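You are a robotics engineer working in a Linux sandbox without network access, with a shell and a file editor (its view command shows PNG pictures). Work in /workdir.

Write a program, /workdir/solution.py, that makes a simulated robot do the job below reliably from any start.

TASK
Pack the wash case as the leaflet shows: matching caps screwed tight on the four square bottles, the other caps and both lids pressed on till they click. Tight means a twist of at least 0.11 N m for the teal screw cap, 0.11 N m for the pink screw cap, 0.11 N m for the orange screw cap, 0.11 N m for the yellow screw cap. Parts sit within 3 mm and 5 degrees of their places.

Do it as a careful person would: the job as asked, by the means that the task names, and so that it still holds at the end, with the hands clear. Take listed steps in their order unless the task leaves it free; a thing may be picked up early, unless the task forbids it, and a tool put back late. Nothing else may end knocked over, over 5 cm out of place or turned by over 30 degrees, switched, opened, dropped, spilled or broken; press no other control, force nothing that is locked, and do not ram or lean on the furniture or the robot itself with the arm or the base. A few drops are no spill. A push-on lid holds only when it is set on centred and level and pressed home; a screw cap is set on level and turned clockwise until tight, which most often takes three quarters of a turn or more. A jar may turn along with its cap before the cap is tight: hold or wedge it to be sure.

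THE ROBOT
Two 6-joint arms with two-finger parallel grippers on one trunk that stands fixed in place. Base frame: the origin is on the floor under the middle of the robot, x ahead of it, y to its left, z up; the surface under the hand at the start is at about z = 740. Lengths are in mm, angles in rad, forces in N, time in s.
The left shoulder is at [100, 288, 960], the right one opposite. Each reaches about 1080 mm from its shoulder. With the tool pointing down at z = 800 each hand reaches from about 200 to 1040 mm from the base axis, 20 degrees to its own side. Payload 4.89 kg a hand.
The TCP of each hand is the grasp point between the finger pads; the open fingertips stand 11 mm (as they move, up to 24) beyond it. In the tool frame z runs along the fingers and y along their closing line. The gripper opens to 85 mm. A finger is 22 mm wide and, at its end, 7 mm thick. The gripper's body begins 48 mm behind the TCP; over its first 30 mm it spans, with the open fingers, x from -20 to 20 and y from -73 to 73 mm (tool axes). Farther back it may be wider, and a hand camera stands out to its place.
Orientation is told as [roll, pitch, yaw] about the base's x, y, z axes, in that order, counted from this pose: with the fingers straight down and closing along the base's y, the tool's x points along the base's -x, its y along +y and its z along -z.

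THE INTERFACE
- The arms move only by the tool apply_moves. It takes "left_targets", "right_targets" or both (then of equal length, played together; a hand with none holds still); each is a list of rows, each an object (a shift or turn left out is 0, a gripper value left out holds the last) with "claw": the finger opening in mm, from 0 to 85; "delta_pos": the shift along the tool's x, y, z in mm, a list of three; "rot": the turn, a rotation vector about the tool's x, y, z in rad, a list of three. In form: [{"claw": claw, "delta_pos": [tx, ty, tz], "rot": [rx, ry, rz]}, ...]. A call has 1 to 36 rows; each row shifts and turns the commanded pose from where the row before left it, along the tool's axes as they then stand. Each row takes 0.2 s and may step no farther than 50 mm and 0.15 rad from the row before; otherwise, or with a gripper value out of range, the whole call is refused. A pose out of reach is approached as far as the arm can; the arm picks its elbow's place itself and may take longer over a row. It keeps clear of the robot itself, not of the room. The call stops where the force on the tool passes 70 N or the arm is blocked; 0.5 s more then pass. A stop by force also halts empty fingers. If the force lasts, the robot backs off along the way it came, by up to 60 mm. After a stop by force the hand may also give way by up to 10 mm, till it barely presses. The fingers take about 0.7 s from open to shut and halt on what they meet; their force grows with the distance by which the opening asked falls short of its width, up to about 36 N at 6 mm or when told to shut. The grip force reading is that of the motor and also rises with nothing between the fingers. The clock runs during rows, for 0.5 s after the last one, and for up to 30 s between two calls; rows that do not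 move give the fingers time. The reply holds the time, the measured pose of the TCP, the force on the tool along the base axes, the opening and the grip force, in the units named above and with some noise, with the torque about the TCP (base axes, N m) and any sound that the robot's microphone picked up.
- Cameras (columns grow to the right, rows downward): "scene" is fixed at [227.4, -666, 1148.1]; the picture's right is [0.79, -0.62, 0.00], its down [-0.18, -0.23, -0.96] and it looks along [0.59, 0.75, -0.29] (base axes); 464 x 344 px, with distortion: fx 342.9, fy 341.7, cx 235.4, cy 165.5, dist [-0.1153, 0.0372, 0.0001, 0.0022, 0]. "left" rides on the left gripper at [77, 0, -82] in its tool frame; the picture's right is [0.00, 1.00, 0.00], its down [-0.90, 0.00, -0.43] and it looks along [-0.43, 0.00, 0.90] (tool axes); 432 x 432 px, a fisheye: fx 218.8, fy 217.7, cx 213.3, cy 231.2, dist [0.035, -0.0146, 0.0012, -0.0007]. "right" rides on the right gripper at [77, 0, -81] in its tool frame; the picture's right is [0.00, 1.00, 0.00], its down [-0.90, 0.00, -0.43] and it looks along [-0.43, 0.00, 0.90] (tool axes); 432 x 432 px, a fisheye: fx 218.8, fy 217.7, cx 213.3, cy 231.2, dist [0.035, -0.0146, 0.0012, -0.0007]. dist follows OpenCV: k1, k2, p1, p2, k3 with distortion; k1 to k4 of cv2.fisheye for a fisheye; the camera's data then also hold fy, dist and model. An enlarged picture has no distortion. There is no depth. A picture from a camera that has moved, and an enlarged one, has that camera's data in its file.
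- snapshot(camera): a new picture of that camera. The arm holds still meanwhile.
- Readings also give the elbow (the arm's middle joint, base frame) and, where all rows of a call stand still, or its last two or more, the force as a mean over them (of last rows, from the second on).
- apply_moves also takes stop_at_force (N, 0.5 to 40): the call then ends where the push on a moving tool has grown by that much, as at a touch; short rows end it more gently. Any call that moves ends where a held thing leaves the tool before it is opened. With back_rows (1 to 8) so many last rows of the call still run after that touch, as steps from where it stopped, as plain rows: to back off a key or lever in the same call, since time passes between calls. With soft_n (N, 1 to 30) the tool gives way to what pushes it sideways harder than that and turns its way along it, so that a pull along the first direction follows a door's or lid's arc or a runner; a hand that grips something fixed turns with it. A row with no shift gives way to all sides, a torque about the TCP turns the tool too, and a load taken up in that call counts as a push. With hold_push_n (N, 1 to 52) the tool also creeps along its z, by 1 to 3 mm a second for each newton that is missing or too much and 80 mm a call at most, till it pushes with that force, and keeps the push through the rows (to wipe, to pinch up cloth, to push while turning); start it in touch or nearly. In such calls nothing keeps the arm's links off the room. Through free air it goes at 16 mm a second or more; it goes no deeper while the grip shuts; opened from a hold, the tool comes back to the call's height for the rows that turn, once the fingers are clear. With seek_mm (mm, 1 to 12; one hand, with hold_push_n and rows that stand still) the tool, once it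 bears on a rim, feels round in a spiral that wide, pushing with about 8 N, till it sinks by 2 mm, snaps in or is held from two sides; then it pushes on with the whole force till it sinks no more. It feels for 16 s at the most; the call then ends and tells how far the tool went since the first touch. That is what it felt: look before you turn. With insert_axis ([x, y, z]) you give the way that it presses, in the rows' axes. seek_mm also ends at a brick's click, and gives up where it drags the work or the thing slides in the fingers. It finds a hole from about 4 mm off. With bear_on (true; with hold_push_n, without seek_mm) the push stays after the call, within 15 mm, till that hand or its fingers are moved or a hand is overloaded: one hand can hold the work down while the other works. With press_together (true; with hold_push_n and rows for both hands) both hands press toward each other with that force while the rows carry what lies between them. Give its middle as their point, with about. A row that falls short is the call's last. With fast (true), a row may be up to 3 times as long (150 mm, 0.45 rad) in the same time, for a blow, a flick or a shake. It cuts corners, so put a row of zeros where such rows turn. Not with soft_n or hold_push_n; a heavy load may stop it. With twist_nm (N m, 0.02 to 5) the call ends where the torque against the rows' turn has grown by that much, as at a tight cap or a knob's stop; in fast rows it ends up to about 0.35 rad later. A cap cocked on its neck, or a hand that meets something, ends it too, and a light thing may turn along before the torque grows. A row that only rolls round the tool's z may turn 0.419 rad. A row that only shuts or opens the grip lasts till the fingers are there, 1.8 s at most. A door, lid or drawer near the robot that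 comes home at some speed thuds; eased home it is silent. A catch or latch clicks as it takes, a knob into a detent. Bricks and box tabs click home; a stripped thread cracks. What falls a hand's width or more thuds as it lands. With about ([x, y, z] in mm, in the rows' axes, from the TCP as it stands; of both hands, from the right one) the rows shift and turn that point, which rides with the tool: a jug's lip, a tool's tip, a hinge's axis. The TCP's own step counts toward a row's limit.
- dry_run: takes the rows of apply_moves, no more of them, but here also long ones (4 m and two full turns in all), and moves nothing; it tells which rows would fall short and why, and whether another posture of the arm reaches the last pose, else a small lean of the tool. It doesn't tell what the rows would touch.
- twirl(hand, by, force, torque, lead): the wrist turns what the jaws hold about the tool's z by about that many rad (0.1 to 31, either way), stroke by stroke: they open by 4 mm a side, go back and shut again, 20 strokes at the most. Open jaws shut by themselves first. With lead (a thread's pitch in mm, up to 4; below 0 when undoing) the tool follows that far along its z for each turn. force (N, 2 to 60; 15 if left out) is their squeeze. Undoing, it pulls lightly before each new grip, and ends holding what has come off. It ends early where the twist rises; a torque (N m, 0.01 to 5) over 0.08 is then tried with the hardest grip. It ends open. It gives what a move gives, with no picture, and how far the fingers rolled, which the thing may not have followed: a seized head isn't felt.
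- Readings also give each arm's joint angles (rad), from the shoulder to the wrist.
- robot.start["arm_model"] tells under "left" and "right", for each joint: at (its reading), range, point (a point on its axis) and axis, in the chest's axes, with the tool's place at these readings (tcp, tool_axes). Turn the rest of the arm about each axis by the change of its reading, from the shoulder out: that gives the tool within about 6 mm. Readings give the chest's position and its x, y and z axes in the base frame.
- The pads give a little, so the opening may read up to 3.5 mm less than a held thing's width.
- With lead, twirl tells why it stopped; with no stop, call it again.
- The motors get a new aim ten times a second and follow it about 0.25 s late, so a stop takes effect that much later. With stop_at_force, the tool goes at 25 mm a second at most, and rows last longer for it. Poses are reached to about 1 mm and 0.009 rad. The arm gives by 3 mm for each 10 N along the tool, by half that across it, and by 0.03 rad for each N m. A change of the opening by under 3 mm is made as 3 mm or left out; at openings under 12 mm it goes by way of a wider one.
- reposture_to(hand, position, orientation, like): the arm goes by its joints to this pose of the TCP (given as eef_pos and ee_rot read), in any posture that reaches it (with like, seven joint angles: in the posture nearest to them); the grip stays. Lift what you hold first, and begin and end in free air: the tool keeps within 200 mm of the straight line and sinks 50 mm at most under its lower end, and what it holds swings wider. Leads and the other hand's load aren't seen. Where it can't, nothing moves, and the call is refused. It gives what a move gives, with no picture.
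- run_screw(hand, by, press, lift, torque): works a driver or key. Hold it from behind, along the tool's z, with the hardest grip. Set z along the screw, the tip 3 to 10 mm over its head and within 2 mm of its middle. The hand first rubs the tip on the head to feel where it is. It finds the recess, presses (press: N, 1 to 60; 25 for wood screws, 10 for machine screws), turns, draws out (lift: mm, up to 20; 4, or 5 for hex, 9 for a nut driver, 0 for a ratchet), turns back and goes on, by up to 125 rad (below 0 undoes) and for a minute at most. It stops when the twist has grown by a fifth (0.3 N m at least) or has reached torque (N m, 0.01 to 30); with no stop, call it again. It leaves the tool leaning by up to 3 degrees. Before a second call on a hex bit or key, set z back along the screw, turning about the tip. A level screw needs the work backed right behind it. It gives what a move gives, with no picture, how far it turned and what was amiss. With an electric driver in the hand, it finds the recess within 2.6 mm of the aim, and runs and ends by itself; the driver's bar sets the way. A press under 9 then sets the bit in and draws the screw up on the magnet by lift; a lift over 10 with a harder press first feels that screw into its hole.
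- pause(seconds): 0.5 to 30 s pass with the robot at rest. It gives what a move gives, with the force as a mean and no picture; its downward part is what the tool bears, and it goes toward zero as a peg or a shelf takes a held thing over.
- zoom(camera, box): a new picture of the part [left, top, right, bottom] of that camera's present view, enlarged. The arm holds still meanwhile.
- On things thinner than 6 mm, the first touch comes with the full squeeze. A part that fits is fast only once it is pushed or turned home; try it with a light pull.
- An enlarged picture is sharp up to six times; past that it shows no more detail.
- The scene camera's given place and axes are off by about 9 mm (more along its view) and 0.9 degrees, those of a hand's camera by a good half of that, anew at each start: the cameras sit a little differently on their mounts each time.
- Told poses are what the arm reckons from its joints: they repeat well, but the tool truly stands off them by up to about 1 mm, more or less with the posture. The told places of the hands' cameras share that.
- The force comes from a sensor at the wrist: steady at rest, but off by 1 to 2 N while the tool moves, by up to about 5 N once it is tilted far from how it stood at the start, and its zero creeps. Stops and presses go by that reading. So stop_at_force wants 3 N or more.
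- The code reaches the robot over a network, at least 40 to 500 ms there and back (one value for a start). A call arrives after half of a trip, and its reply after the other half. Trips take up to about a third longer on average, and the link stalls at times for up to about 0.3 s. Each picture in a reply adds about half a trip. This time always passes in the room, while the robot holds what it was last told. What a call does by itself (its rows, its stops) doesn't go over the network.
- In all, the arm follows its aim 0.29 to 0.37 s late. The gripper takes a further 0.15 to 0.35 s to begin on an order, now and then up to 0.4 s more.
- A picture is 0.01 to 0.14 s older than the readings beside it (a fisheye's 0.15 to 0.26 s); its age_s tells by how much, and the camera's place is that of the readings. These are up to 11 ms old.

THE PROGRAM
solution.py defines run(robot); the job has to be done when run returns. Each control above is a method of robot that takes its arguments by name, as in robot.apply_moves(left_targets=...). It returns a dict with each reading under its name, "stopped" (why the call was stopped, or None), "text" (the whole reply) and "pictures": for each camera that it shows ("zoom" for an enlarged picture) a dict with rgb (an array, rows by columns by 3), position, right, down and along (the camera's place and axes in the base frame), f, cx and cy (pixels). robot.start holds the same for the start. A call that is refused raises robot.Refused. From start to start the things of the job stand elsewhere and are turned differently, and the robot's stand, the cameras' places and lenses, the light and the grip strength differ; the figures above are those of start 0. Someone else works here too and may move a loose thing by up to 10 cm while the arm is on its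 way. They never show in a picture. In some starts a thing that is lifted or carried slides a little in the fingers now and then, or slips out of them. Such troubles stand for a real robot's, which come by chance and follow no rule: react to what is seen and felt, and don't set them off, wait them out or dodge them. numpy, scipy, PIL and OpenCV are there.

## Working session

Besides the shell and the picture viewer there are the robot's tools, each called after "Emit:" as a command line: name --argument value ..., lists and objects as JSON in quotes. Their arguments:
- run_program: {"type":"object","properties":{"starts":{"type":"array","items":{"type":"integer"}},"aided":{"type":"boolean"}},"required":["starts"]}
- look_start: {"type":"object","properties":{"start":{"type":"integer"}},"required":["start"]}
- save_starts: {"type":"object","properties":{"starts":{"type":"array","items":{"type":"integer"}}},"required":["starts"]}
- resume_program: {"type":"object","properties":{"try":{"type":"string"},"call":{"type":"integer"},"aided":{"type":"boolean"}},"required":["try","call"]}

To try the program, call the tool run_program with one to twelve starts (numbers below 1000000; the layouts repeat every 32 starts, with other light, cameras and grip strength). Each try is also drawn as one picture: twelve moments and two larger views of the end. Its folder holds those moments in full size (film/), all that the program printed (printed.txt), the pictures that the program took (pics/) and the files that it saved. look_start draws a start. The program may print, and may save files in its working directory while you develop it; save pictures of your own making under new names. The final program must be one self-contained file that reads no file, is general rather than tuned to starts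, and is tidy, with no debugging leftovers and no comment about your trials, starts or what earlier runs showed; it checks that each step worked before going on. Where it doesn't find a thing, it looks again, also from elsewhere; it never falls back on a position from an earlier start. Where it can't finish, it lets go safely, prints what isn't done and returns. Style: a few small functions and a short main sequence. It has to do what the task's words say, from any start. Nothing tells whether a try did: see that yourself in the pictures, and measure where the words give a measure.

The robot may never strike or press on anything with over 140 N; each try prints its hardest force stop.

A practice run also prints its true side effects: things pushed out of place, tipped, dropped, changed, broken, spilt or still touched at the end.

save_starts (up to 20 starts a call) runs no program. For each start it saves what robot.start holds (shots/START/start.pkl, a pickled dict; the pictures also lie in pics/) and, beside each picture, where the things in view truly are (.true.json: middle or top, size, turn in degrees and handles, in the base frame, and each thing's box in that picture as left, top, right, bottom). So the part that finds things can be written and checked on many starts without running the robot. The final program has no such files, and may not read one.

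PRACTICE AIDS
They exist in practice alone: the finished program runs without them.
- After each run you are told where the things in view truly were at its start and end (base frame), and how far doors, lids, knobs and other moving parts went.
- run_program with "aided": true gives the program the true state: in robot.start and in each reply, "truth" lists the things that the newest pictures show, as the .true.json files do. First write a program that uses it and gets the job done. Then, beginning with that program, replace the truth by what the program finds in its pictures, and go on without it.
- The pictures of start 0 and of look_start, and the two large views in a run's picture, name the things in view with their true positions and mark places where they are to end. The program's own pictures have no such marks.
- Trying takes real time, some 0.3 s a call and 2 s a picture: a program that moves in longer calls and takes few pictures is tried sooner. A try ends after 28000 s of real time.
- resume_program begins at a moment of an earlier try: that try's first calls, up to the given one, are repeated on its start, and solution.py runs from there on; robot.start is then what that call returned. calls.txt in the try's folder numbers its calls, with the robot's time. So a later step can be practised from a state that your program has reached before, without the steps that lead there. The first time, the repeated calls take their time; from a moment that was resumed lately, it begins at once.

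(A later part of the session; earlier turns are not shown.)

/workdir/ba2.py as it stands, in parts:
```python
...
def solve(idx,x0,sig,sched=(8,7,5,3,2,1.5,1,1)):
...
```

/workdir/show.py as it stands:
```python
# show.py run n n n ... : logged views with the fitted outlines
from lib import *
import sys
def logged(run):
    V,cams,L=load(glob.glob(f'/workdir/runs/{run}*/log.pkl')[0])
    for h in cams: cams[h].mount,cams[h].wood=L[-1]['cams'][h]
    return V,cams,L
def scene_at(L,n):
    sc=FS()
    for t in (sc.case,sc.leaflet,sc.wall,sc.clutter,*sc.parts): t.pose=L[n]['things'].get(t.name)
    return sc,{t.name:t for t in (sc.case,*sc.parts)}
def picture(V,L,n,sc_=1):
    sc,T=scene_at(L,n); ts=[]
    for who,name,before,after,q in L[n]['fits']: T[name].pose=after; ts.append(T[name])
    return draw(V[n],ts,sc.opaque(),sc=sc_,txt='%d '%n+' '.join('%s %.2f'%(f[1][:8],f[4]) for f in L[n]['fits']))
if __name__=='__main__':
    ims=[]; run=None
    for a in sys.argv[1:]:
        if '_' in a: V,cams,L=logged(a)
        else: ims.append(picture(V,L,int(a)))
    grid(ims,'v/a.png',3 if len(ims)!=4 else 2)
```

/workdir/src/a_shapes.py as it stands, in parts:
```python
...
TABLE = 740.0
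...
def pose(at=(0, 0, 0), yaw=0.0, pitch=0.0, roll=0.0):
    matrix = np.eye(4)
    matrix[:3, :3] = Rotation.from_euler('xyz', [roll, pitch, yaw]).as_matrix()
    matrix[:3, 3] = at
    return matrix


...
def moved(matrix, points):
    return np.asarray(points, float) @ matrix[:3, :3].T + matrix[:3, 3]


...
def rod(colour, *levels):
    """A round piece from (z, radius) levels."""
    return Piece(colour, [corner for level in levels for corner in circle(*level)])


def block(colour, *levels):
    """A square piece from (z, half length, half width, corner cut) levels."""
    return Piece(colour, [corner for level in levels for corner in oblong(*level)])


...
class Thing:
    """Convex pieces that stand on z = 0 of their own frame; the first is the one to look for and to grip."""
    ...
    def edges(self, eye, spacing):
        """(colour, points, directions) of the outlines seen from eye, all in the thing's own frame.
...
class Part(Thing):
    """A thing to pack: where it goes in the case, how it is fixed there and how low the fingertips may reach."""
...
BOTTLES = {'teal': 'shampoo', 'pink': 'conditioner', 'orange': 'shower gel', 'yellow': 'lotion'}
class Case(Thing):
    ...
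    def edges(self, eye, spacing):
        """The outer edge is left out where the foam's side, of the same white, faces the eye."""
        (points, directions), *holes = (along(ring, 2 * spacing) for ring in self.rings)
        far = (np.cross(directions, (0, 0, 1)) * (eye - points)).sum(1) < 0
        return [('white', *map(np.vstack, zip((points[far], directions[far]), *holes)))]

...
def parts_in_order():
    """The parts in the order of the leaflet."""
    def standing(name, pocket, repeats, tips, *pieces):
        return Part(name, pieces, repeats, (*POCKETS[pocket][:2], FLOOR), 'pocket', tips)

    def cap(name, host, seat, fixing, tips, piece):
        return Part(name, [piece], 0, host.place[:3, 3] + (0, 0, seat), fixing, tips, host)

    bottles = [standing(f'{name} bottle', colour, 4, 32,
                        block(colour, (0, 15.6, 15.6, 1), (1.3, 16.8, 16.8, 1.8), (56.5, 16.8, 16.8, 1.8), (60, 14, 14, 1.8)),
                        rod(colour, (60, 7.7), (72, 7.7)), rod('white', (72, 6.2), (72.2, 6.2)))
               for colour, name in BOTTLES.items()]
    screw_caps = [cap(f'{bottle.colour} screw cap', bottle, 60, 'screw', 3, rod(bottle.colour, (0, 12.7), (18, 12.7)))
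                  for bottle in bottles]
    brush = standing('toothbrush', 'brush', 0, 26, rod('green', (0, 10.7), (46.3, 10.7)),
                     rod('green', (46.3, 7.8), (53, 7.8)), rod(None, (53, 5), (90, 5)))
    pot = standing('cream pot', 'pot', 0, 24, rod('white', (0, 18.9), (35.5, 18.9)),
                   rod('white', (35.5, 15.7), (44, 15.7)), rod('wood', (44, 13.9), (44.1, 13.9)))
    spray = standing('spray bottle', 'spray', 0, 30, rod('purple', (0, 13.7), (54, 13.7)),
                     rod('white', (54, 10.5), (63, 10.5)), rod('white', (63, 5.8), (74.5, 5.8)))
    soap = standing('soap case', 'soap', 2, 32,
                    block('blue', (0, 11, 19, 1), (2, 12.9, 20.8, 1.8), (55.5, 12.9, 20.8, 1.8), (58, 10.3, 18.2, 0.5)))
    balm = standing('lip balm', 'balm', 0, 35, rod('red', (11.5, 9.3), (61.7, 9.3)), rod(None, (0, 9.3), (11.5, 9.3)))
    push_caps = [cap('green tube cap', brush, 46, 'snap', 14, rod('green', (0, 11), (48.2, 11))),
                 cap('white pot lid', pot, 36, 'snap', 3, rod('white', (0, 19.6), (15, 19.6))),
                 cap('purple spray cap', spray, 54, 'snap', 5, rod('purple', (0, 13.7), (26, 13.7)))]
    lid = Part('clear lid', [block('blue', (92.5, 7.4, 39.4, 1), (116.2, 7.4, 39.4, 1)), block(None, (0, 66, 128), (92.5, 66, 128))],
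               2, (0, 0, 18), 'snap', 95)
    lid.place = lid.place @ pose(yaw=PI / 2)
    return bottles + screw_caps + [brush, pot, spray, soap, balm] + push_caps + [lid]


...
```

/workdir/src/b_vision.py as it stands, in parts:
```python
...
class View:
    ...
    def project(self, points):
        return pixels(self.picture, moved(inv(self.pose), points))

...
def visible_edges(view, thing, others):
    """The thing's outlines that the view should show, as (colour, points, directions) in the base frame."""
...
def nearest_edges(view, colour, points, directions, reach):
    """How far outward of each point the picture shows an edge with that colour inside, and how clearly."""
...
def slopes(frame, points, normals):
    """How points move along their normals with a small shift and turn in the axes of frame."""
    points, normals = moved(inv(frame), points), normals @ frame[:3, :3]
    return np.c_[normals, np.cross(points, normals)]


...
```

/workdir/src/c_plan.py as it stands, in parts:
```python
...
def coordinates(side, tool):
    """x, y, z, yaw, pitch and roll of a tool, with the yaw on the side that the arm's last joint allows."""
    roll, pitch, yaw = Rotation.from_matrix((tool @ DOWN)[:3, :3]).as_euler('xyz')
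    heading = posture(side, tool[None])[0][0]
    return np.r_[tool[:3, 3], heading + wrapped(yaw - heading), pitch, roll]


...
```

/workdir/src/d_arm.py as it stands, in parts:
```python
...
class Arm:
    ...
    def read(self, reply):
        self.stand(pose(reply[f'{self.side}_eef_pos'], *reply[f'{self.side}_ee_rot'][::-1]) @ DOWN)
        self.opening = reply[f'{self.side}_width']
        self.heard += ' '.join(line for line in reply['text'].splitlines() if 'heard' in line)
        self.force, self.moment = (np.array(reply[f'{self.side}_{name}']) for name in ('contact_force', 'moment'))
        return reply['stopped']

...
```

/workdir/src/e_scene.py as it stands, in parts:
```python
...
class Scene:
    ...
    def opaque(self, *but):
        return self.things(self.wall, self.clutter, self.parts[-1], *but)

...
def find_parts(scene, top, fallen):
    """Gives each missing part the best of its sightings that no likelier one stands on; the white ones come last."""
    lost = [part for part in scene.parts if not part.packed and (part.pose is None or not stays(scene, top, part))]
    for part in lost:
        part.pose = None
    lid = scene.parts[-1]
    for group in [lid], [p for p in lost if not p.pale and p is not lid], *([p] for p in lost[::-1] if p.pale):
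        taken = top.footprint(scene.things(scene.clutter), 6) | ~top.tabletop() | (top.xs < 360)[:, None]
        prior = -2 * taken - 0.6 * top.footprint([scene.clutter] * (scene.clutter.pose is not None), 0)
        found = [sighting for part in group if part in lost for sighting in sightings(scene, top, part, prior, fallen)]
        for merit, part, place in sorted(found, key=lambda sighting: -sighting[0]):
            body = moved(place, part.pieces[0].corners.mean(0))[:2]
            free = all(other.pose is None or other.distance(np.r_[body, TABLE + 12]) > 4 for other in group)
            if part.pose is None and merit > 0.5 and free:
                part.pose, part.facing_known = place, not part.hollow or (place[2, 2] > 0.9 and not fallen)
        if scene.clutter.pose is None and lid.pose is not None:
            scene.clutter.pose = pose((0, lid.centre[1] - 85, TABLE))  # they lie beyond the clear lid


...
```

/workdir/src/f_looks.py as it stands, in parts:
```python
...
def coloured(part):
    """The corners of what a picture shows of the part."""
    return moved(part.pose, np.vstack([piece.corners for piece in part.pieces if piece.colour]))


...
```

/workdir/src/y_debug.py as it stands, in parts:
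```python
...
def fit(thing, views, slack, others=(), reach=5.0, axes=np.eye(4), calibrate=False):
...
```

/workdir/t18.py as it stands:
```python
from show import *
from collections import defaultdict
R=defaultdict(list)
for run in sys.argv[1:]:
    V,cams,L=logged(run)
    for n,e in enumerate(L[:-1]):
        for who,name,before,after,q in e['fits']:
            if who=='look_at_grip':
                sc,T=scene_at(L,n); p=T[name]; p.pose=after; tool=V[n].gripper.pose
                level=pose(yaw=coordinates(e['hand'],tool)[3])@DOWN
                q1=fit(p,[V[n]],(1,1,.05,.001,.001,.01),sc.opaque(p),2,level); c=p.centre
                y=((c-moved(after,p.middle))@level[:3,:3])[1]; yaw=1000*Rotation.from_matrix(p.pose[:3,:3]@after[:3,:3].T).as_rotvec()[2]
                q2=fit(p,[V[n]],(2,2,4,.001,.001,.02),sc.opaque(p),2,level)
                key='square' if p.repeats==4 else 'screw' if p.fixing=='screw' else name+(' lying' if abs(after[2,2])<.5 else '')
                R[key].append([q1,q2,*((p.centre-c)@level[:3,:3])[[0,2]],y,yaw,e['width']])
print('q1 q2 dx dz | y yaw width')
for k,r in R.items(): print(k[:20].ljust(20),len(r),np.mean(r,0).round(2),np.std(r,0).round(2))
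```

View /workdir/v/a.png

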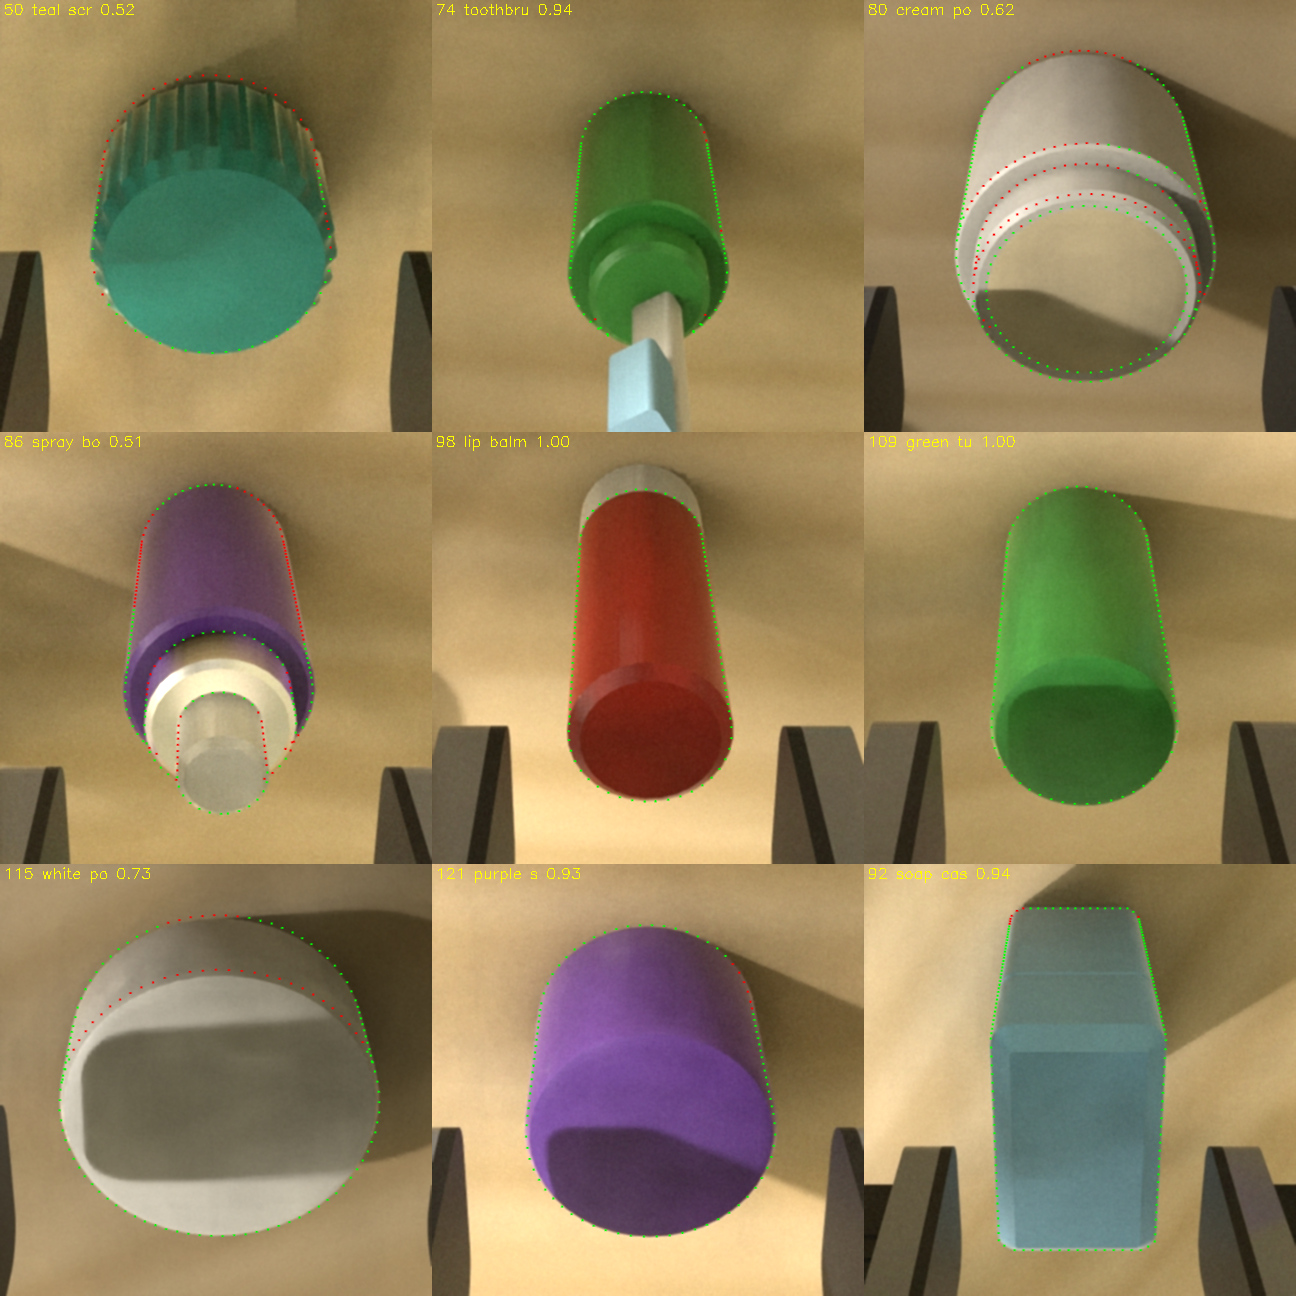

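```bash
cd /workdir; cat > dims.py <<'E'
from show import *
from scipy.spatial import cKDTree
def sq(c,a0,z1,a,cut,z2,a2,rn,zn,rt,rd): return [block(c,(0,a0,a0,cut*.6),(z1,a,a,cut),(z2,a,a,cut),(60,a2,a2,.3)),rod(c,(60,rn),(zn,rn),(72,rt)),rod('white',(72,rd),(72.2,rd))]
MODELS={
 'square':(sq,[15.3,1.3,16.4,1.8,56.5,13.2,7.7,70.8,6.8,5.8]),
 'screw':(lambda c,r0,r,r2,h:[rod(c,(0,r0),(2,r),(h-2,r),(h,r2))],[12,12.5,12,18]),
 'toothbrush':(lambda c,r0,r,h,r2,r3:[rod(c,(0,r0),(1,r),(h-1,r),(h,r2)),rod(c,(h,r3),(53,r3)),rod(None,(53,5),(90,5))],[10,10.7,46,9.8,7.8]),
 'cream pot':(lambda c,r0,r,h,r2,r3,h3,r4,r5:[rod(c,(0,r0),(1,r),(h-1,r),(h,r2)),rod(c,(h,r3),(h3-1,r3),(h3,r4)),rod('wood',(h3,r5),(h3+.1,r5))],[18.2,18.7,36,17.8,15.7,44,15,13.9]),
 'spray bottle':(lambda c,r0,r,h,r2,r3,h3,r4,r5,h5:[rod(c,(0,r0),(1,r),(h-1,r),(h,r2)),rod('white',(h,r3),(h3-1,r3),(h3,r4)),rod('white',(h3,r5),(h5-1,r5),(h5,r5-.8))],[13,13.7,54,12.8,10.5,63,9.6,5.8,74.5]),
 'lip balm':(lambda c,z,r,h,r2:[rod(c,(z,r),(h-1,r),(h,r2)),rod(None,(0,9.3),(11.5,9.3))],[11.5,9.2,62,8.3]),
 'green tube cap':(lambda c,r,h:[rod(c,(0,r),(h,r))],[11,48.2]),
 'white pot lid':(lambda c,r,h:[rod(c,(0,r),(h,r))],[19.5,15]),
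 'purple spray cap':(lambda c,r,h:[rod(c,(0,r),(h,r))],[13.6,26]),
 'clear lid':(lambda c,z,a,b,h,a2,b2:[block(c,(z,a,b,1),(h-1.5,a,b,1),(h,a2,b2,.5)),block(None,(0,66,128),(92.5,66,128))],[92.5,7.4,39.4,116.2,6.5,38.5]),
}
runs=[logged(r) for r in '016_start100 017_start101 017_start102 017_start105 017_start106'.split()]
for key in sys.argv[1:] or MODELS:
    make,th0=MODELS[key]; th0=np.array(th0,float); th=th0.copy(); groups=[]
    for V,cams,L in runs:
        seq=[(n,f) for n,e in enumerate(L[:-1]) for f in e['fits'] if f[0] in('look_at','look_at_grip')]
        for (n0,f0),(n1,f1),(n2,f2) in zip(seq,seq[1:],seq[2:]):
            if (f0[0],f1[0],f2[0])!=('look_at','look_at','look_at_grip') or f0[1]!=f2[1]: continue
            sc,T=scene_at(L,n1); p=T[f2[1]]
            k='square' if p.repeats==4 else 'screw' if p.fixing=='screw' else p.name
            if k!=key or f1[3][2,3]>TABLE+3 and f1[3][2,2]>.9: continue
            groups+=[[p,[V[n0],V[n1]],f1[3],sc.opaque(p)],[p,[V[n2]],f2[3],sc.opaque(p)]]
    cache={}
    def thing(c,t,P):
        k=(c,*t)
        if k not in cache: cache[k]=Thing('x',make(c,*t))
        cache[k].pose=P; return cache[k]
    for it in range(4):
        H=np.eye(len(th))/1.0**2; g=(th0-th)/1.0**2; qs=[]
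        for G in groups:
            p,views,P,oth=G; t=thing(p.colour,th,P)
            qs.append(fit(t,views,(2,2,.2,.001,.001,.02 if p.repeats or abs(P[2,2])<.5 else .001),oth,1.5)); G[2]=P=t.pose
            A=[];m=[];w=[]
            for v in views:
                eye=moved(inv(P),v.eye); t.pose=P
                dense=[]
                for tt in [th]+[th+.1*d for d in np.eye(len(th))]:
                    E=thing(p.colour,tt,P).edges(eye,.25); pts=moved(P,np.vstack([e[1] for e in E])); dense.append((pts,cKDTree(v.project(pts))))
                for c,pts,d in visible_edges(v,t,oth):
                    o,miss,cl,px=nearest_edges(v,c,pts,d,1); uv=v.project(pts)
                    D=np.array([((q[tree.query(uv)[1]]-pts)*o).sum(1) for q,tree in dense]).T
                    A.append(np.c_[((D[:,1:]-D[:,:1])/.1).clip(-1.5,1.5),slopes(pose(t.centre),pts,o)[:,[0,1,5]]]); m.append(miss); w.append(cl**2/(1+(miss/.35)**2))
            if not A: continue
            A=np.vstack(A);m=np.concatenate(m);w=np.concatenate(w); k=len(th)
            N=A.T*w@A+np.diag([0]*k+[1e-2,1e-2,1e3]); b=A.T*w@m
            S=N[:k,k:]@inv(N[k:,k:]); H+=N[:k,:k]-S@N[k:,:k]; g+=b[:k]-S@b[k:]
        th=th+np.linalg.solve(H,g)
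        if it in(0,3): print(key,len(groups),'q %.2f'%np.mean(qs),th.round(2),flush=True)
E
timeout 570 python3 dims.py
```

```text
square 48 q 0.79 [15.3   0.7  16.62  2.21 56.4  12.76  7.69 70.89  6.82  5.78]
square 48 q 0.84 [15.3   0.6  16.78  2.58 56.24 12.77  7.74 70.8   6.88  5.76]
screw 50 q 0.71 [12.39 12.62 12.01 17.79]
screw 50 q 0.75 [12.49 12.83 12.07 17.78]
toothbrush 10 q 0.86 [10.   10.82 46.44  9.6   7.8 ]
toothbrush 10 q 0.90 [10.   10.91 46.58  9.81  7.85]
cream pot 10 q 0.59 [18.01 18.99 35.69 18.39 15.83 43.68 15.13 13.81]
cream pot 10 q 0.66 [18.2  19.06 35.48 19.   16.01 43.42 15.12 13.75]
spray bottle 10 q 0.55 [13.   13.83 54.08 12.74 10.42 63.02  9.56  5.93 74.69]
spray bottle 10 q 0.56 [13.   13.91 54.01 12.82 10.37 63.04  9.56  6.   74.7 ]
lip balm 10 q 0.93 [11.55  9.34 61.72  8.32]
lip balm 10 q 0.93 [11.6   9.39 61.61  8.44]
green tube cap 28 q 0.92 [11.03 48.32]
green tube cap 28 q 0.92 [11.05 48.33]
white pot lid 12 q 0.76 [19.51 14.86]
white pot lid 12 q 0.75 [19.5  14.85]
purple spray cap 12 q 0.88 [13.73 25.5 ]
purple spray cap 12 q 0.88 [13.81 25.26]
clear lid 10 q 0.94 [ 91.19   7.62  38.78 116.53   6.25  38.22]
clear lid 10 q 0.96 [ 91.29   7.7   38.61 116.48   6.14  38.26]
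```

```bash
cd /workdir; python3 - <<'E'
p='src/a_shapes.py'
s=open(p).read()
a=s.index("    bottles = [standing(f'{name} bottle'"); b=s.index("    lid.place = lid.place @")
s=s[:a]+'''    def bottle(colour):
        body = block(colour, (0, 16.2, 16.2, 2.4), (0.6, 16.8, 16.8, 2.6), (56.2, 16.8, 16.8, 2.6), (60, 12.8, 12.8))
        neck = rod(colour, (60, 7.8), (70.8, 7.8), (72, 6.9))
        return standing(f'{BOTTLES[colour]} bottle', colour, 4, 32, body, neck, rod('white', (72, 5.8), (72.2, 5.8)))

    bottles = [bottle(colour) for colour in BOTTLES]
    screw_caps = [cap(f'{host.colour} screw cap', host, 60, 'screw', 3,
                      rod(host.colour, (0, 12.5), (2, 12.8), (15.8, 12.8), (17.8, 12.1))) for host in bottles]
    brush = standing('toothbrush', 'brush', 0, 26, rod('green', (0, 10), (1, 10.9), (45.5, 10.9), (46.5, 9.8)),
                     rod('green', (46.5, 7.8), (53, 7.8)), rod(None, (53, 5), (90, 5)))
    pot = standing('cream pot', 'pot', 0, 24, rod('white', (0, 18.2), (1, 19), (35.5, 19)),
                   rod('white', (35.5, 16), (42.4, 16), (43.4, 15.1)), rod('wood', (43.4, 13.8), (43.5, 13.8)))
    spray = standing('spray bottle', 'spray', 0, 30, rod('purple', (0, 13), (1, 13.9), (53, 13.9), (54, 12.8)),
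                     rod('white', (54, 10.4), (62, 10.4), (63, 9.6)), rod('white', (63, 6), (73.7, 6), (74.7, 5.2)))
    soap = standing('soap case', 'soap', 2, 32,
                    block('blue', (0, 11, 19, 1), (2, 12.9, 20.8, 1.8), (55.5, 12.9, 20.8, 1.8), (58, 10.3, 18.2, 0.5)))
    balm = standing('lip balm', 'balm', 0, 35,
                    rod('red', (11.6, 9.4), (60.6, 9.4), (61.6, 8.4)), rod(None, (0, 9.4), (11.6, 9.4)))
    push_caps = [cap('green tube cap', brush, 46, 'snap', 14, rod('green', (0, 11), (48.3, 11))),
                 cap('white pot lid', pot, 36, 'snap', 3, rod('white', (0, 19.5), (14.9, 19.5))),
                 cap('purple spray cap', spray, 54, 'snap', 5, rod('purple', (0, 13.8), (25.5, 13.8)))]
    handle = block('blue', (91.3, 7.7, 38.6, 1), (115, 7.7, 38.6, 1), (116.5, 6.2, 38.2, 0.5))
    lid = Part('clear lid', [handle, block(None, (0, 66, 128), (91.3, 66, 128))], 2, (0, 0, 18), 'snap', 95)
'''+s[b:]
open(p,'w').write(s)
E
python3 t18.py 016_start100 017_start101 017_start102 017_start105 017_start106
```

```text
q1 q2 dx dz | y yaw width
square               24 [ 0.83  0.83 -0.49  0.58  0.14 -0.84 32.75] [0.13 0.13 0.36 0.35 0.59 2.65 0.12]
screw                25 [ 0.73  0.75 -0.34  0.46  0.06 -0.01 25.68] [0.16 0.17 1.47 2.02 0.45 0.18 0.2 ]
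toothbrush           5 [ 0.9   0.9  -0.21  0.34  0.15 -0.05 21.68] [0.06 0.05 0.2  0.34 0.49 0.21 0.21]
cream pot            5 [ 0.68  0.67  0.41 -0.67 -0.21 -0.5  37.52] [0.04 0.03 0.16 0.2  0.34 0.67 0.36]
spray bottle         7 [ 0.6   0.6   0.09 -0.12  0.05  0.09 27.79] [0.04 0.04 0.3  0.35 0.41 0.09 0.26]
soap case            5 [ 0.93  0.94 -0.06  0.09 -0.02 -1.1  25.94] [0.05 0.05 0.07 0.11 0.24 1.51 0.1 ]
lip balm             5 [ 0.92  0.92 -0.08  0.13  0.31  0.17 18.78] [0.1  0.08 0.17 0.28 0.68 0.25 0.12]
green tube cap lying 9 [ 0.9   0.91  0.07 -0.45  0.12 -1.96 22.31] [0.06 0.07 0.45 0.35 0.42 6.41 0.25]
green tube cap       7 [ 0.88  0.87  0.11 -0.13  0.03  0.06 21.8 ] [0.05 0.06 0.65 0.58 0.38 0.15 0.27]
white pot lid        6 [ 0.73  0.72 -0.27  0.38  0.17  0.1  39.17] [0.04 0.03 0.22 0.28 0.65 0.25 0.32]
purple spray cap     6 [ 0.86  0.86 -0.21  0.28  0.18  0.11 27.73] [0.03 0.03 0.18 0.25 0.61 0.19 0.19]
clear lid            5 [ 0.96  0.96  0.02 -0.02  0.25 -0.66 15.98] [0.03 0.03 0.08 0.13 0.28 2.89 0.04]
```

```bash
cd /workdir; cat > t20.py <<'E'
from show import *
R=[]
for run in sys.argv[1:]:
    V,cams,L=logged(run); print(run); cur=None; line=''
    for n,e in enumerate(L[:-1]):
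        f=[f for f in e['fits'] if f[0] in('look_at_grip','look_in_hand')][:1]
        for who,name,before,after,q in f:
            sc,T=scene_at(L,n); p=T[name]; tool=V[n].gripper.pose
            if who=='look_at_grip':
                print(line) if line else 0; cur=inv(tool)@after; line='  '+e['hand'][0]+' '+name[:10].ljust(10); k=0
            k+=1
            if k>3: continue
            p.pose=tool@cur; c=p.centre
            q=fit(p,[V[n]],(.7,1,.3,.001,.001,.01),sc.opaque(p),2,tool)
            d=(p.centre-c)@tool[:3,:3]
            line+=' | %.2f x%5.2f y%5.2f'%(q,d[0],d[1])
            if p.repeats: line+=' r%3.0f'%(1000*Rotation.from_matrix(p.pose[:3,:3]@(tool@cur)[:3,:3].T).as_rotvec()@tool[:3,2])
    print(line)
E
python3 t20.py 017_start102 017_start106
```

```text
017_start102
  l shampoo bo | 0.71 x-0.82 y-0.69 r -1 | 0.89 x-0.25 y-0.80 r  0 | 0.85 x-0.32 y-0.77 r -0
  l conditione | 0.58 x-0.15 y 0.51 r -7 | 0.90 x-0.13 y 0.28 r -0 | 0.96 x-0.13 y 0.46 r -4
  l shower gel | 1.00 x-0.58 y 0.94 r -1 | 0.84 x-0.44 y 0.84 r  1 | 0.84 x-0.39 y 1.08 r  4
  r lotion bot | 0.99 x-0.53 y 0.02 r  3 | 0.91 x 0.05 y-0.10 r -0 | 0.99 x-0.31 y 0.06 r -1
  l teal screw | 0.61 x-0.61 y-0.06 | 1.00 x-0.26 y-0.11 | 0.75 x-0.51 y-0.07
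  l pink screw | 0.55 x-0.72 y-0.43 | 0.97 x-0.14 y-0.55 | 0.92 x-0.46 y-0.27
  l orange scr | 0.96 x-0.41 y-0.55 | 0.91 x-0.38 y-0.68
  l orange scr | 0.95 x-0.33 y 0.08 | 0.93 x-0.33 y-0.06 | 0.90 x-0.58 y 0.31
  r yellow scr | 0.94 x-0.05 y 0.56 | 1.00 x 0.13 y 0.39 | 1.00 x-0.04 y 0.54
  l toothbrush | 0.80 x 0.05 y 0.07 | 0.97 x-0.03 y 0.12 | 0.93 x-0.02 y 0.23
  r cream pot  | 0.68 x 0.26 y 0.47 | 0.61 x 0.14 y 0.25 | 0.56 x 0.32 y 0.42
  l spray bott | 0.59 x 0.07 y 0.33 | 0.73 x-0.04 y 0.07 | 0.72 x 0.09 y 0.26
  l spray bott | 0.62 x 0.88 y-0.32
  l spray bott | 0.65 x-0.06 y-0.45
  l soap case  | 0.93 x-0.05 y 0.01 r  1 | 0.96 x 0.09 y-0.02 r  2 | 0.85 x 0.01 y-0.01 r -0
  l lip balm   | 1.00 x-0.25 y 0.03 | 1.00 x-0.05 y-0.26 | 0.93 x-0.21 y-0.05
  l green tube | 0.96 x 0.09 y 0.16 | 0.97 x 0.02 y 0.33
  l green tube | 0.90 x 0.19 y-0.25 | 0.95 x 0.25 y-0.55
  l green tube | 0.87 x 0.09 y 0.16 | 0.93 x 0.06 y-0.14 | 1.00 x 0.05 y 0.22
  l white pot  | 0.74 x-0.14 y-0.28 | 0.54 x-0.04 y-0.27 | 0.59 x-0.08 y-0.34
  r purple spr | 0.90 x-0.09 y 0.39 | 0.89 x-0.00 y 0.36 | 1.00 x-0.02 y 0.46
  r clear lid  | 0.98 x 0.26 y 0.56 r  1 | 1.00 x 0.21 y 0.51 r  1 | 1.00 x 0.25 y 0.53 r  3
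017_start106
  l shampoo bo | 0.72 x-0.41 y 1.08 r  3 | 0.87 x-0.37 y 0.93 r  2 | 0.91 x-0.47 y 1.04 r  2
  l conditione | 0.89 x-0.53 y 1.00 r  5 | 0.94 x-0.34 y 0.99 r  3 | 0.99 x-0.47 y 0.85 r  3
  l shower gel | 0.79 x-0.60 y 0.60 r  3 | 0.84 x-0.28 y 0.49 r  1 | 0.82 x-0.66 y 0.54 r  1
  l lotion bot | 0.92 x-0.33 y-0.39 r  4 | 0.96 x-0.12 y-0.37 r -1 | 0.90 x-0.35 y-0.23 r  1
  l lotion bot | 0.93 x-0.59 y 1.05 r  2 | 0.80 x-0.07 y 0.95 r  1 | 0.79 x-0.61 y 1.10 r  1
  r teal screw | 0.80 x-0.25 y-0.12 | 1.00 x 0.07 y-0.04 | 1.00 x-0.11 y-0.09
  r pink screw | 0.78 x-0.51 y 0.19 | 1.00 x-0.03 y 0.00 | 1.00 x-0.38 y 0.32
  r orange scr | 0.82 x-0.23 y-0.08 | 1.00 x-0.11 y-0.09 | 0.99 x-0.27 y-0.14
  l yellow scr | 0.74 x-0.17 y 0.78 | 0.94 x 0.00 y 0.23 | 0.81 x-0.30 y 1.06
  l toothbrush | 0.96 x 0.36 y 0.86 | 0.97 x 0.29 y 1.00 | 0.96 x 0.26 y 0.90
  r cream pot  | 0.67 x-0.31 y-0.19 | 0.54 x-0.20 y-0.45 | 0.54 x-0.23 y-0.15
  l spray bott | 0.56 x 0.22 y 0.74 | 0.74 x 0.28 y 0.79 | 0.72 x 0.31 y 0.74
  l soap case  | 0.93 x-0.03 y-0.30 r  1 | 0.96 x 0.08 y-0.32 r  0 | 0.87 x 0.10 y-0.19 r  1
  l lip balm   | 1.00 x-0.50 y 1.45 | 1.00 x-0.34 y 1.38 | 1.00 x-0.42 y 1.44
  r green tube | 0.91 x 0.09 y 0.39 | 0.95 x 0.20 y 0.36
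  l green tube | 0.89 x 0.12 y 0.51 | 0.91 x 0.09 y 0.49
  l green tube | 0.99 x 0.36 y 0.68 | 0.90 x 0.35 y 0.77
  r green tube | 0.91 x 0.08 y-0.05 | 1.00 x 0.11 y-0.06 | 1.00 x 0.09 y-0.02
  r green tube | 0.91 x 0.13 y-0.35
  l white pot  | 0.77 x-0.30 y 0.68 | 0.63 x-0.03 y 0.52 | 0.45 x 0.01 y 0.61
  r purple spr | 0.85 x-0.36 y 0.14 | 1.00 x 0.06 y-0.09 | 0.98 x-0.18 y 0.08
  r clear lid  | 0.92 x 0.29 y 0.33 r -2 | 0.98 x 0.33 y 0.25 r -1 | 0.99 x 0.26 y 0.26 r -2
```

```bash
cd /workdir; cat > t21.py <<'E'
from show import *
from collections import defaultdict
R=defaultdict(list)
for run in sys.argv[1:]:
    V,cams,L=logged(run)
    for n,e in enumerate(L[:-1]):
        f=[f for f in e['fits'] if f[0] in('look_at_grip','look_in_hand')][:1]
        for who,name,before,after,q in f:
            sc,T=scene_at(L,n); p=T[name]; tool=V[n].gripper.pose; oth=sc.opaque(p)
            if who=='look_at_grip':
                p.pose=after; fit(p,[V[n]],(1,1,.05,.001,.001,.01 if p.repeats else .001),oth,3,pose(yaw=coordinates(e['hand'],tool)[3])); cur=inv(tool)@p.pose
            p.pose=tool@cur; c=p.centre; before=coloured(p)
            q0=fit(p,[V[n]],[.001]*6,oth,1)
            q1=fit(p,[V[n]],(0.5,.3,3,.001,.05,.001),oth,6,tool)
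            d=(p.centre-c)@tool[:3,:3]; r=np.degrees(Rotation.from_matrix(p.pose[:3,:3]@(tool@cur)[:3,:3].T).as_rotvec()@tool[:3,1]); far=norm(coloured(p)-before,axis=1).max()
            key=('square' if p.repeats==4 else 'screw' if p.fixing=='screw' else name)+(' @grip' if who=='look_at_grip' else '')
            R[key].append([q0,q1-q0,d[0],d[2],r,far])
            if q1-q0>.08 and far>1.2 and who!='look_at_grip': print(run,n,name,'%.2f %.2f'%(q0,q1),d.round(1),r.round(1))
for k,r in sorted(R.items()): print(k[:22].ljust(22),len(r),np.mean(r,0).round(2),np.std(r,0).round(2))
E
python3 t21.py 016_start100 017_start101 017_start102 017_start105 017_start106
```

```text
016_start100 61 orange screw cap 0.63 0.90 [ 0.2 -0.1  0.3] 4.1
017_start101 82 lotion bottle 0.80 0.88 [-0.6 -0.   1.6] 0.9
017_start101 108 teal screw cap 0.53 0.68 [-0.7  0.   0. ] -7.0
017_start101 175 green tube cap 0.80 0.99 [ 0.9  0.  -0.8] 0.8
017_start101 203 white pot lid 0.67 0.86 [ 1.7 -0.3 -1. ] -11.4
clear lid              14 [ 0.99 -0.    0.    0.17  0.06  0.27] [0.02 0.   0.03 0.13 0.08 0.14]
clear lid @grip        5 [ 0.96  0.    0.05 -0.03  0.05  0.16] [0.03 0.   0.05 0.1  0.07 0.05]
cream pot              10 [ 0.55  0.    0.24 -0.32  0.29  0.58] [0.02 0.01 0.1  0.25 0.16 0.23]
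cream pot @grip        5 [ 0.67 -0.02  0.41 -0.64  0.01  0.83] [0.04 0.03 0.13 0.23 0.14 0.25]
green tube cap         19 [ 0.93  0.02  0.18 -0.25  0.37  0.67] [0.07 0.06 0.26 0.41 0.73 0.56]
green tube cap @grip   16 [ 0.89  0.01  0.02 -0.34  1.04  1.05] [0.06 0.03 0.33 0.48 1.91 1.22]
lip balm               10 [ 0.85 -0.   -0.03  0.08 -0.1   0.27] [0.21 0.04 0.05 0.15 0.37 0.14]
lip balm @grip         5 [ 0.92  0.   -0.07  0.1   0.05  0.35] [0.09 0.01 0.13 0.19 0.35 0.2 ]
purple spray cap       12 [ 0.94 -0.01 -0.04  0.19 -0.54  0.41] [0.05 0.01 0.07 0.16 0.3  0.15]
purple spray cap @grip 6 [ 0.86  0.   -0.02  0.07 -0.82  0.46] [0.03 0.01 0.11 0.15 0.24 0.1 ]
screw                  45 [0.88 0.01 0.04 0.1  0.06 0.4 ] [0.12 0.05 0.15 0.28 1.24 0.41]
screw @grip            25 [ 0.73  0.02  0.1  -0.2  -0.56  0.65] [0.17 0.05 0.32 0.23 2.52 0.83]
soap case              10 [ 0.92  0.   -0.11  0.24  0.62  0.62] [0.05 0.   0.09 0.14 0.29 0.21]
soap case @grip        5 [ 0.93  0.   -0.21  0.21  0.68  0.7 ] [0.05 0.   0.03 0.06 0.19 0.11]
spray bottle           11 [ 0.74  0.    0.12 -0.06 -0.11  0.29] [0.03 0.01 0.1  0.18 0.11 0.11]
spray bottle @grip     7 [ 0.61 -0.    0.06 -0.01  0.16  0.38] [0.04 0.01 0.11 0.34 0.38 0.36]
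square                 66 [ 0.86  0.02 -0.38  0.76  0.49  1.14] [0.11 0.03 0.2  0.33 0.43 0.42]
square @grip           24 [ 0.83  0.02 -0.5   0.78  0.6   1.23] [0.13 0.03 0.17 0.3  0.29 0.41]
toothbrush             12 [ 0.88  0.01 -0.01  0.48 -0.46  0.69] [0.16 0.02 0.02 0.13 0.19 0.19]
toothbrush @grip       5 [ 0.9   0.01  0.04  0.17 -0.22  0.34] [0.05 0.02 0.1  0.17 0.12 0.09]
white pot lid          11 [ 0.55  0.02  0.12  0.08 -0.58  0.9 ] [0.07 0.06 0.51 0.38 3.43 1.65]
white pot lid @grip    6 [ 0.73 -0.    0.43  0.   -3.39  2.17] [0.04 0.02 0.65 0.26 7.14 2.61]
```

```bash
cd /workdir; python3 show.py 016_start100 60 61 017_start101 107 108 202 203; grep -E "#(59|60|61|62) " runs/016_start100/log.txt | cut -c1-150;  grep -E "#(106|107|108|109) " runs/017_start101/log.txt | cut -c1-150; grep -A8 "#109 " runs/017_start101/log.txt | cut -c1-200 | tail -8
```

```text
 490    FIT look_at orange screw cap #59 q=0.76 d [ 0.41  0.27 -0.  ] deg [-0.  0. -0.] at [903.  -22.5 749. ]
 494    FIT look_at_grip orange screw cap #60 q=0.54 d [-0.04  0.01 -0.01] deg [ 0. -0.  0.] at [902.8 -22.3 749. ]
 505    FIT look_in_hand orange screw cap #61 q=0.85 d [-0.31 -0.01  0.42] deg [ 0.   -1.49  0.  ] at [600.1 110.6 867.5]
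 520    FIT look_at orange screw cap #62 q=0.75 d [ 0.23 -0.01  0.  ] deg [ 0. -0. -0.] at [600.2 109.9 749. ]
 729    FIT look_at teal screw cap #106 q=0.64 d [ 0.39  0.   -0.01] deg [0. 0. 0.] at [906.9  80.5 749. ]
 734    FIT look_at_grip teal screw cap #107 q=0.46 d [-0.02 -0.03  0.  ] deg [ 0. -0.  0.] at [906.9  80.4 749. ]
 748    FIT look_in_hand teal screw cap #108 q=0.46 d [-0. -0.  0.] deg [ 0. -0.  0.] at [599.  -39.  868.4]
 748    FIT look_in_hand teal screw cap #108 q=0.53 d [-0.81 -0.03 -0.64] deg [ -0.01 -10.42  -0.  ] at [599.8 -39.6 868.8]
 764    FIT look_at teal screw cap #109 q=0.68 d [-0.46 -0.06  0.  ] deg [ 0. -0. -0.] at [599.5 -40.1 749. ]
 770    FIT look_at teal screw cap #110 q=0.56 d [-0.65  0.01 -0.  ] deg [ 0. -0. -0.] at [598.9 -40.1 749. ]
 775    FIT look_at_grip teal screw cap #111 q=0.56 d [ 0.48  0.02 -0.  ] deg [-0. -0.  0.] at [599.5 -40.  749. ]
 779  - set_aside
 783    FIT look_in_hand teal screw cap #112 q=0.58 d [0. 0. 0.] deg [-0.  0. -0.] at [599.4 -39.8 868.4]
 783    FIT look_in_hand teal screw cap #112 q=0.69 d [-0.4   0.01  0.22] deg [ 0.   -2.17  0.  ] at [599.8 -40.  868.2]
 795    set_aside>feel t=786.8 l [599.3 -39.9 767.8] w 25.6 F [0.2 0.1 0.5] Mz 0.02 | stopped in row 9 (left hand): the force on the tool changed by as much as was asked; the commanded pose now lies o
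 797  - choose_grip teal screw cap
 798    grip left [ 0.    0.   27.32] fingers [ 0.  0. -1.] yaw [-0.52  0.    0.  ]
```

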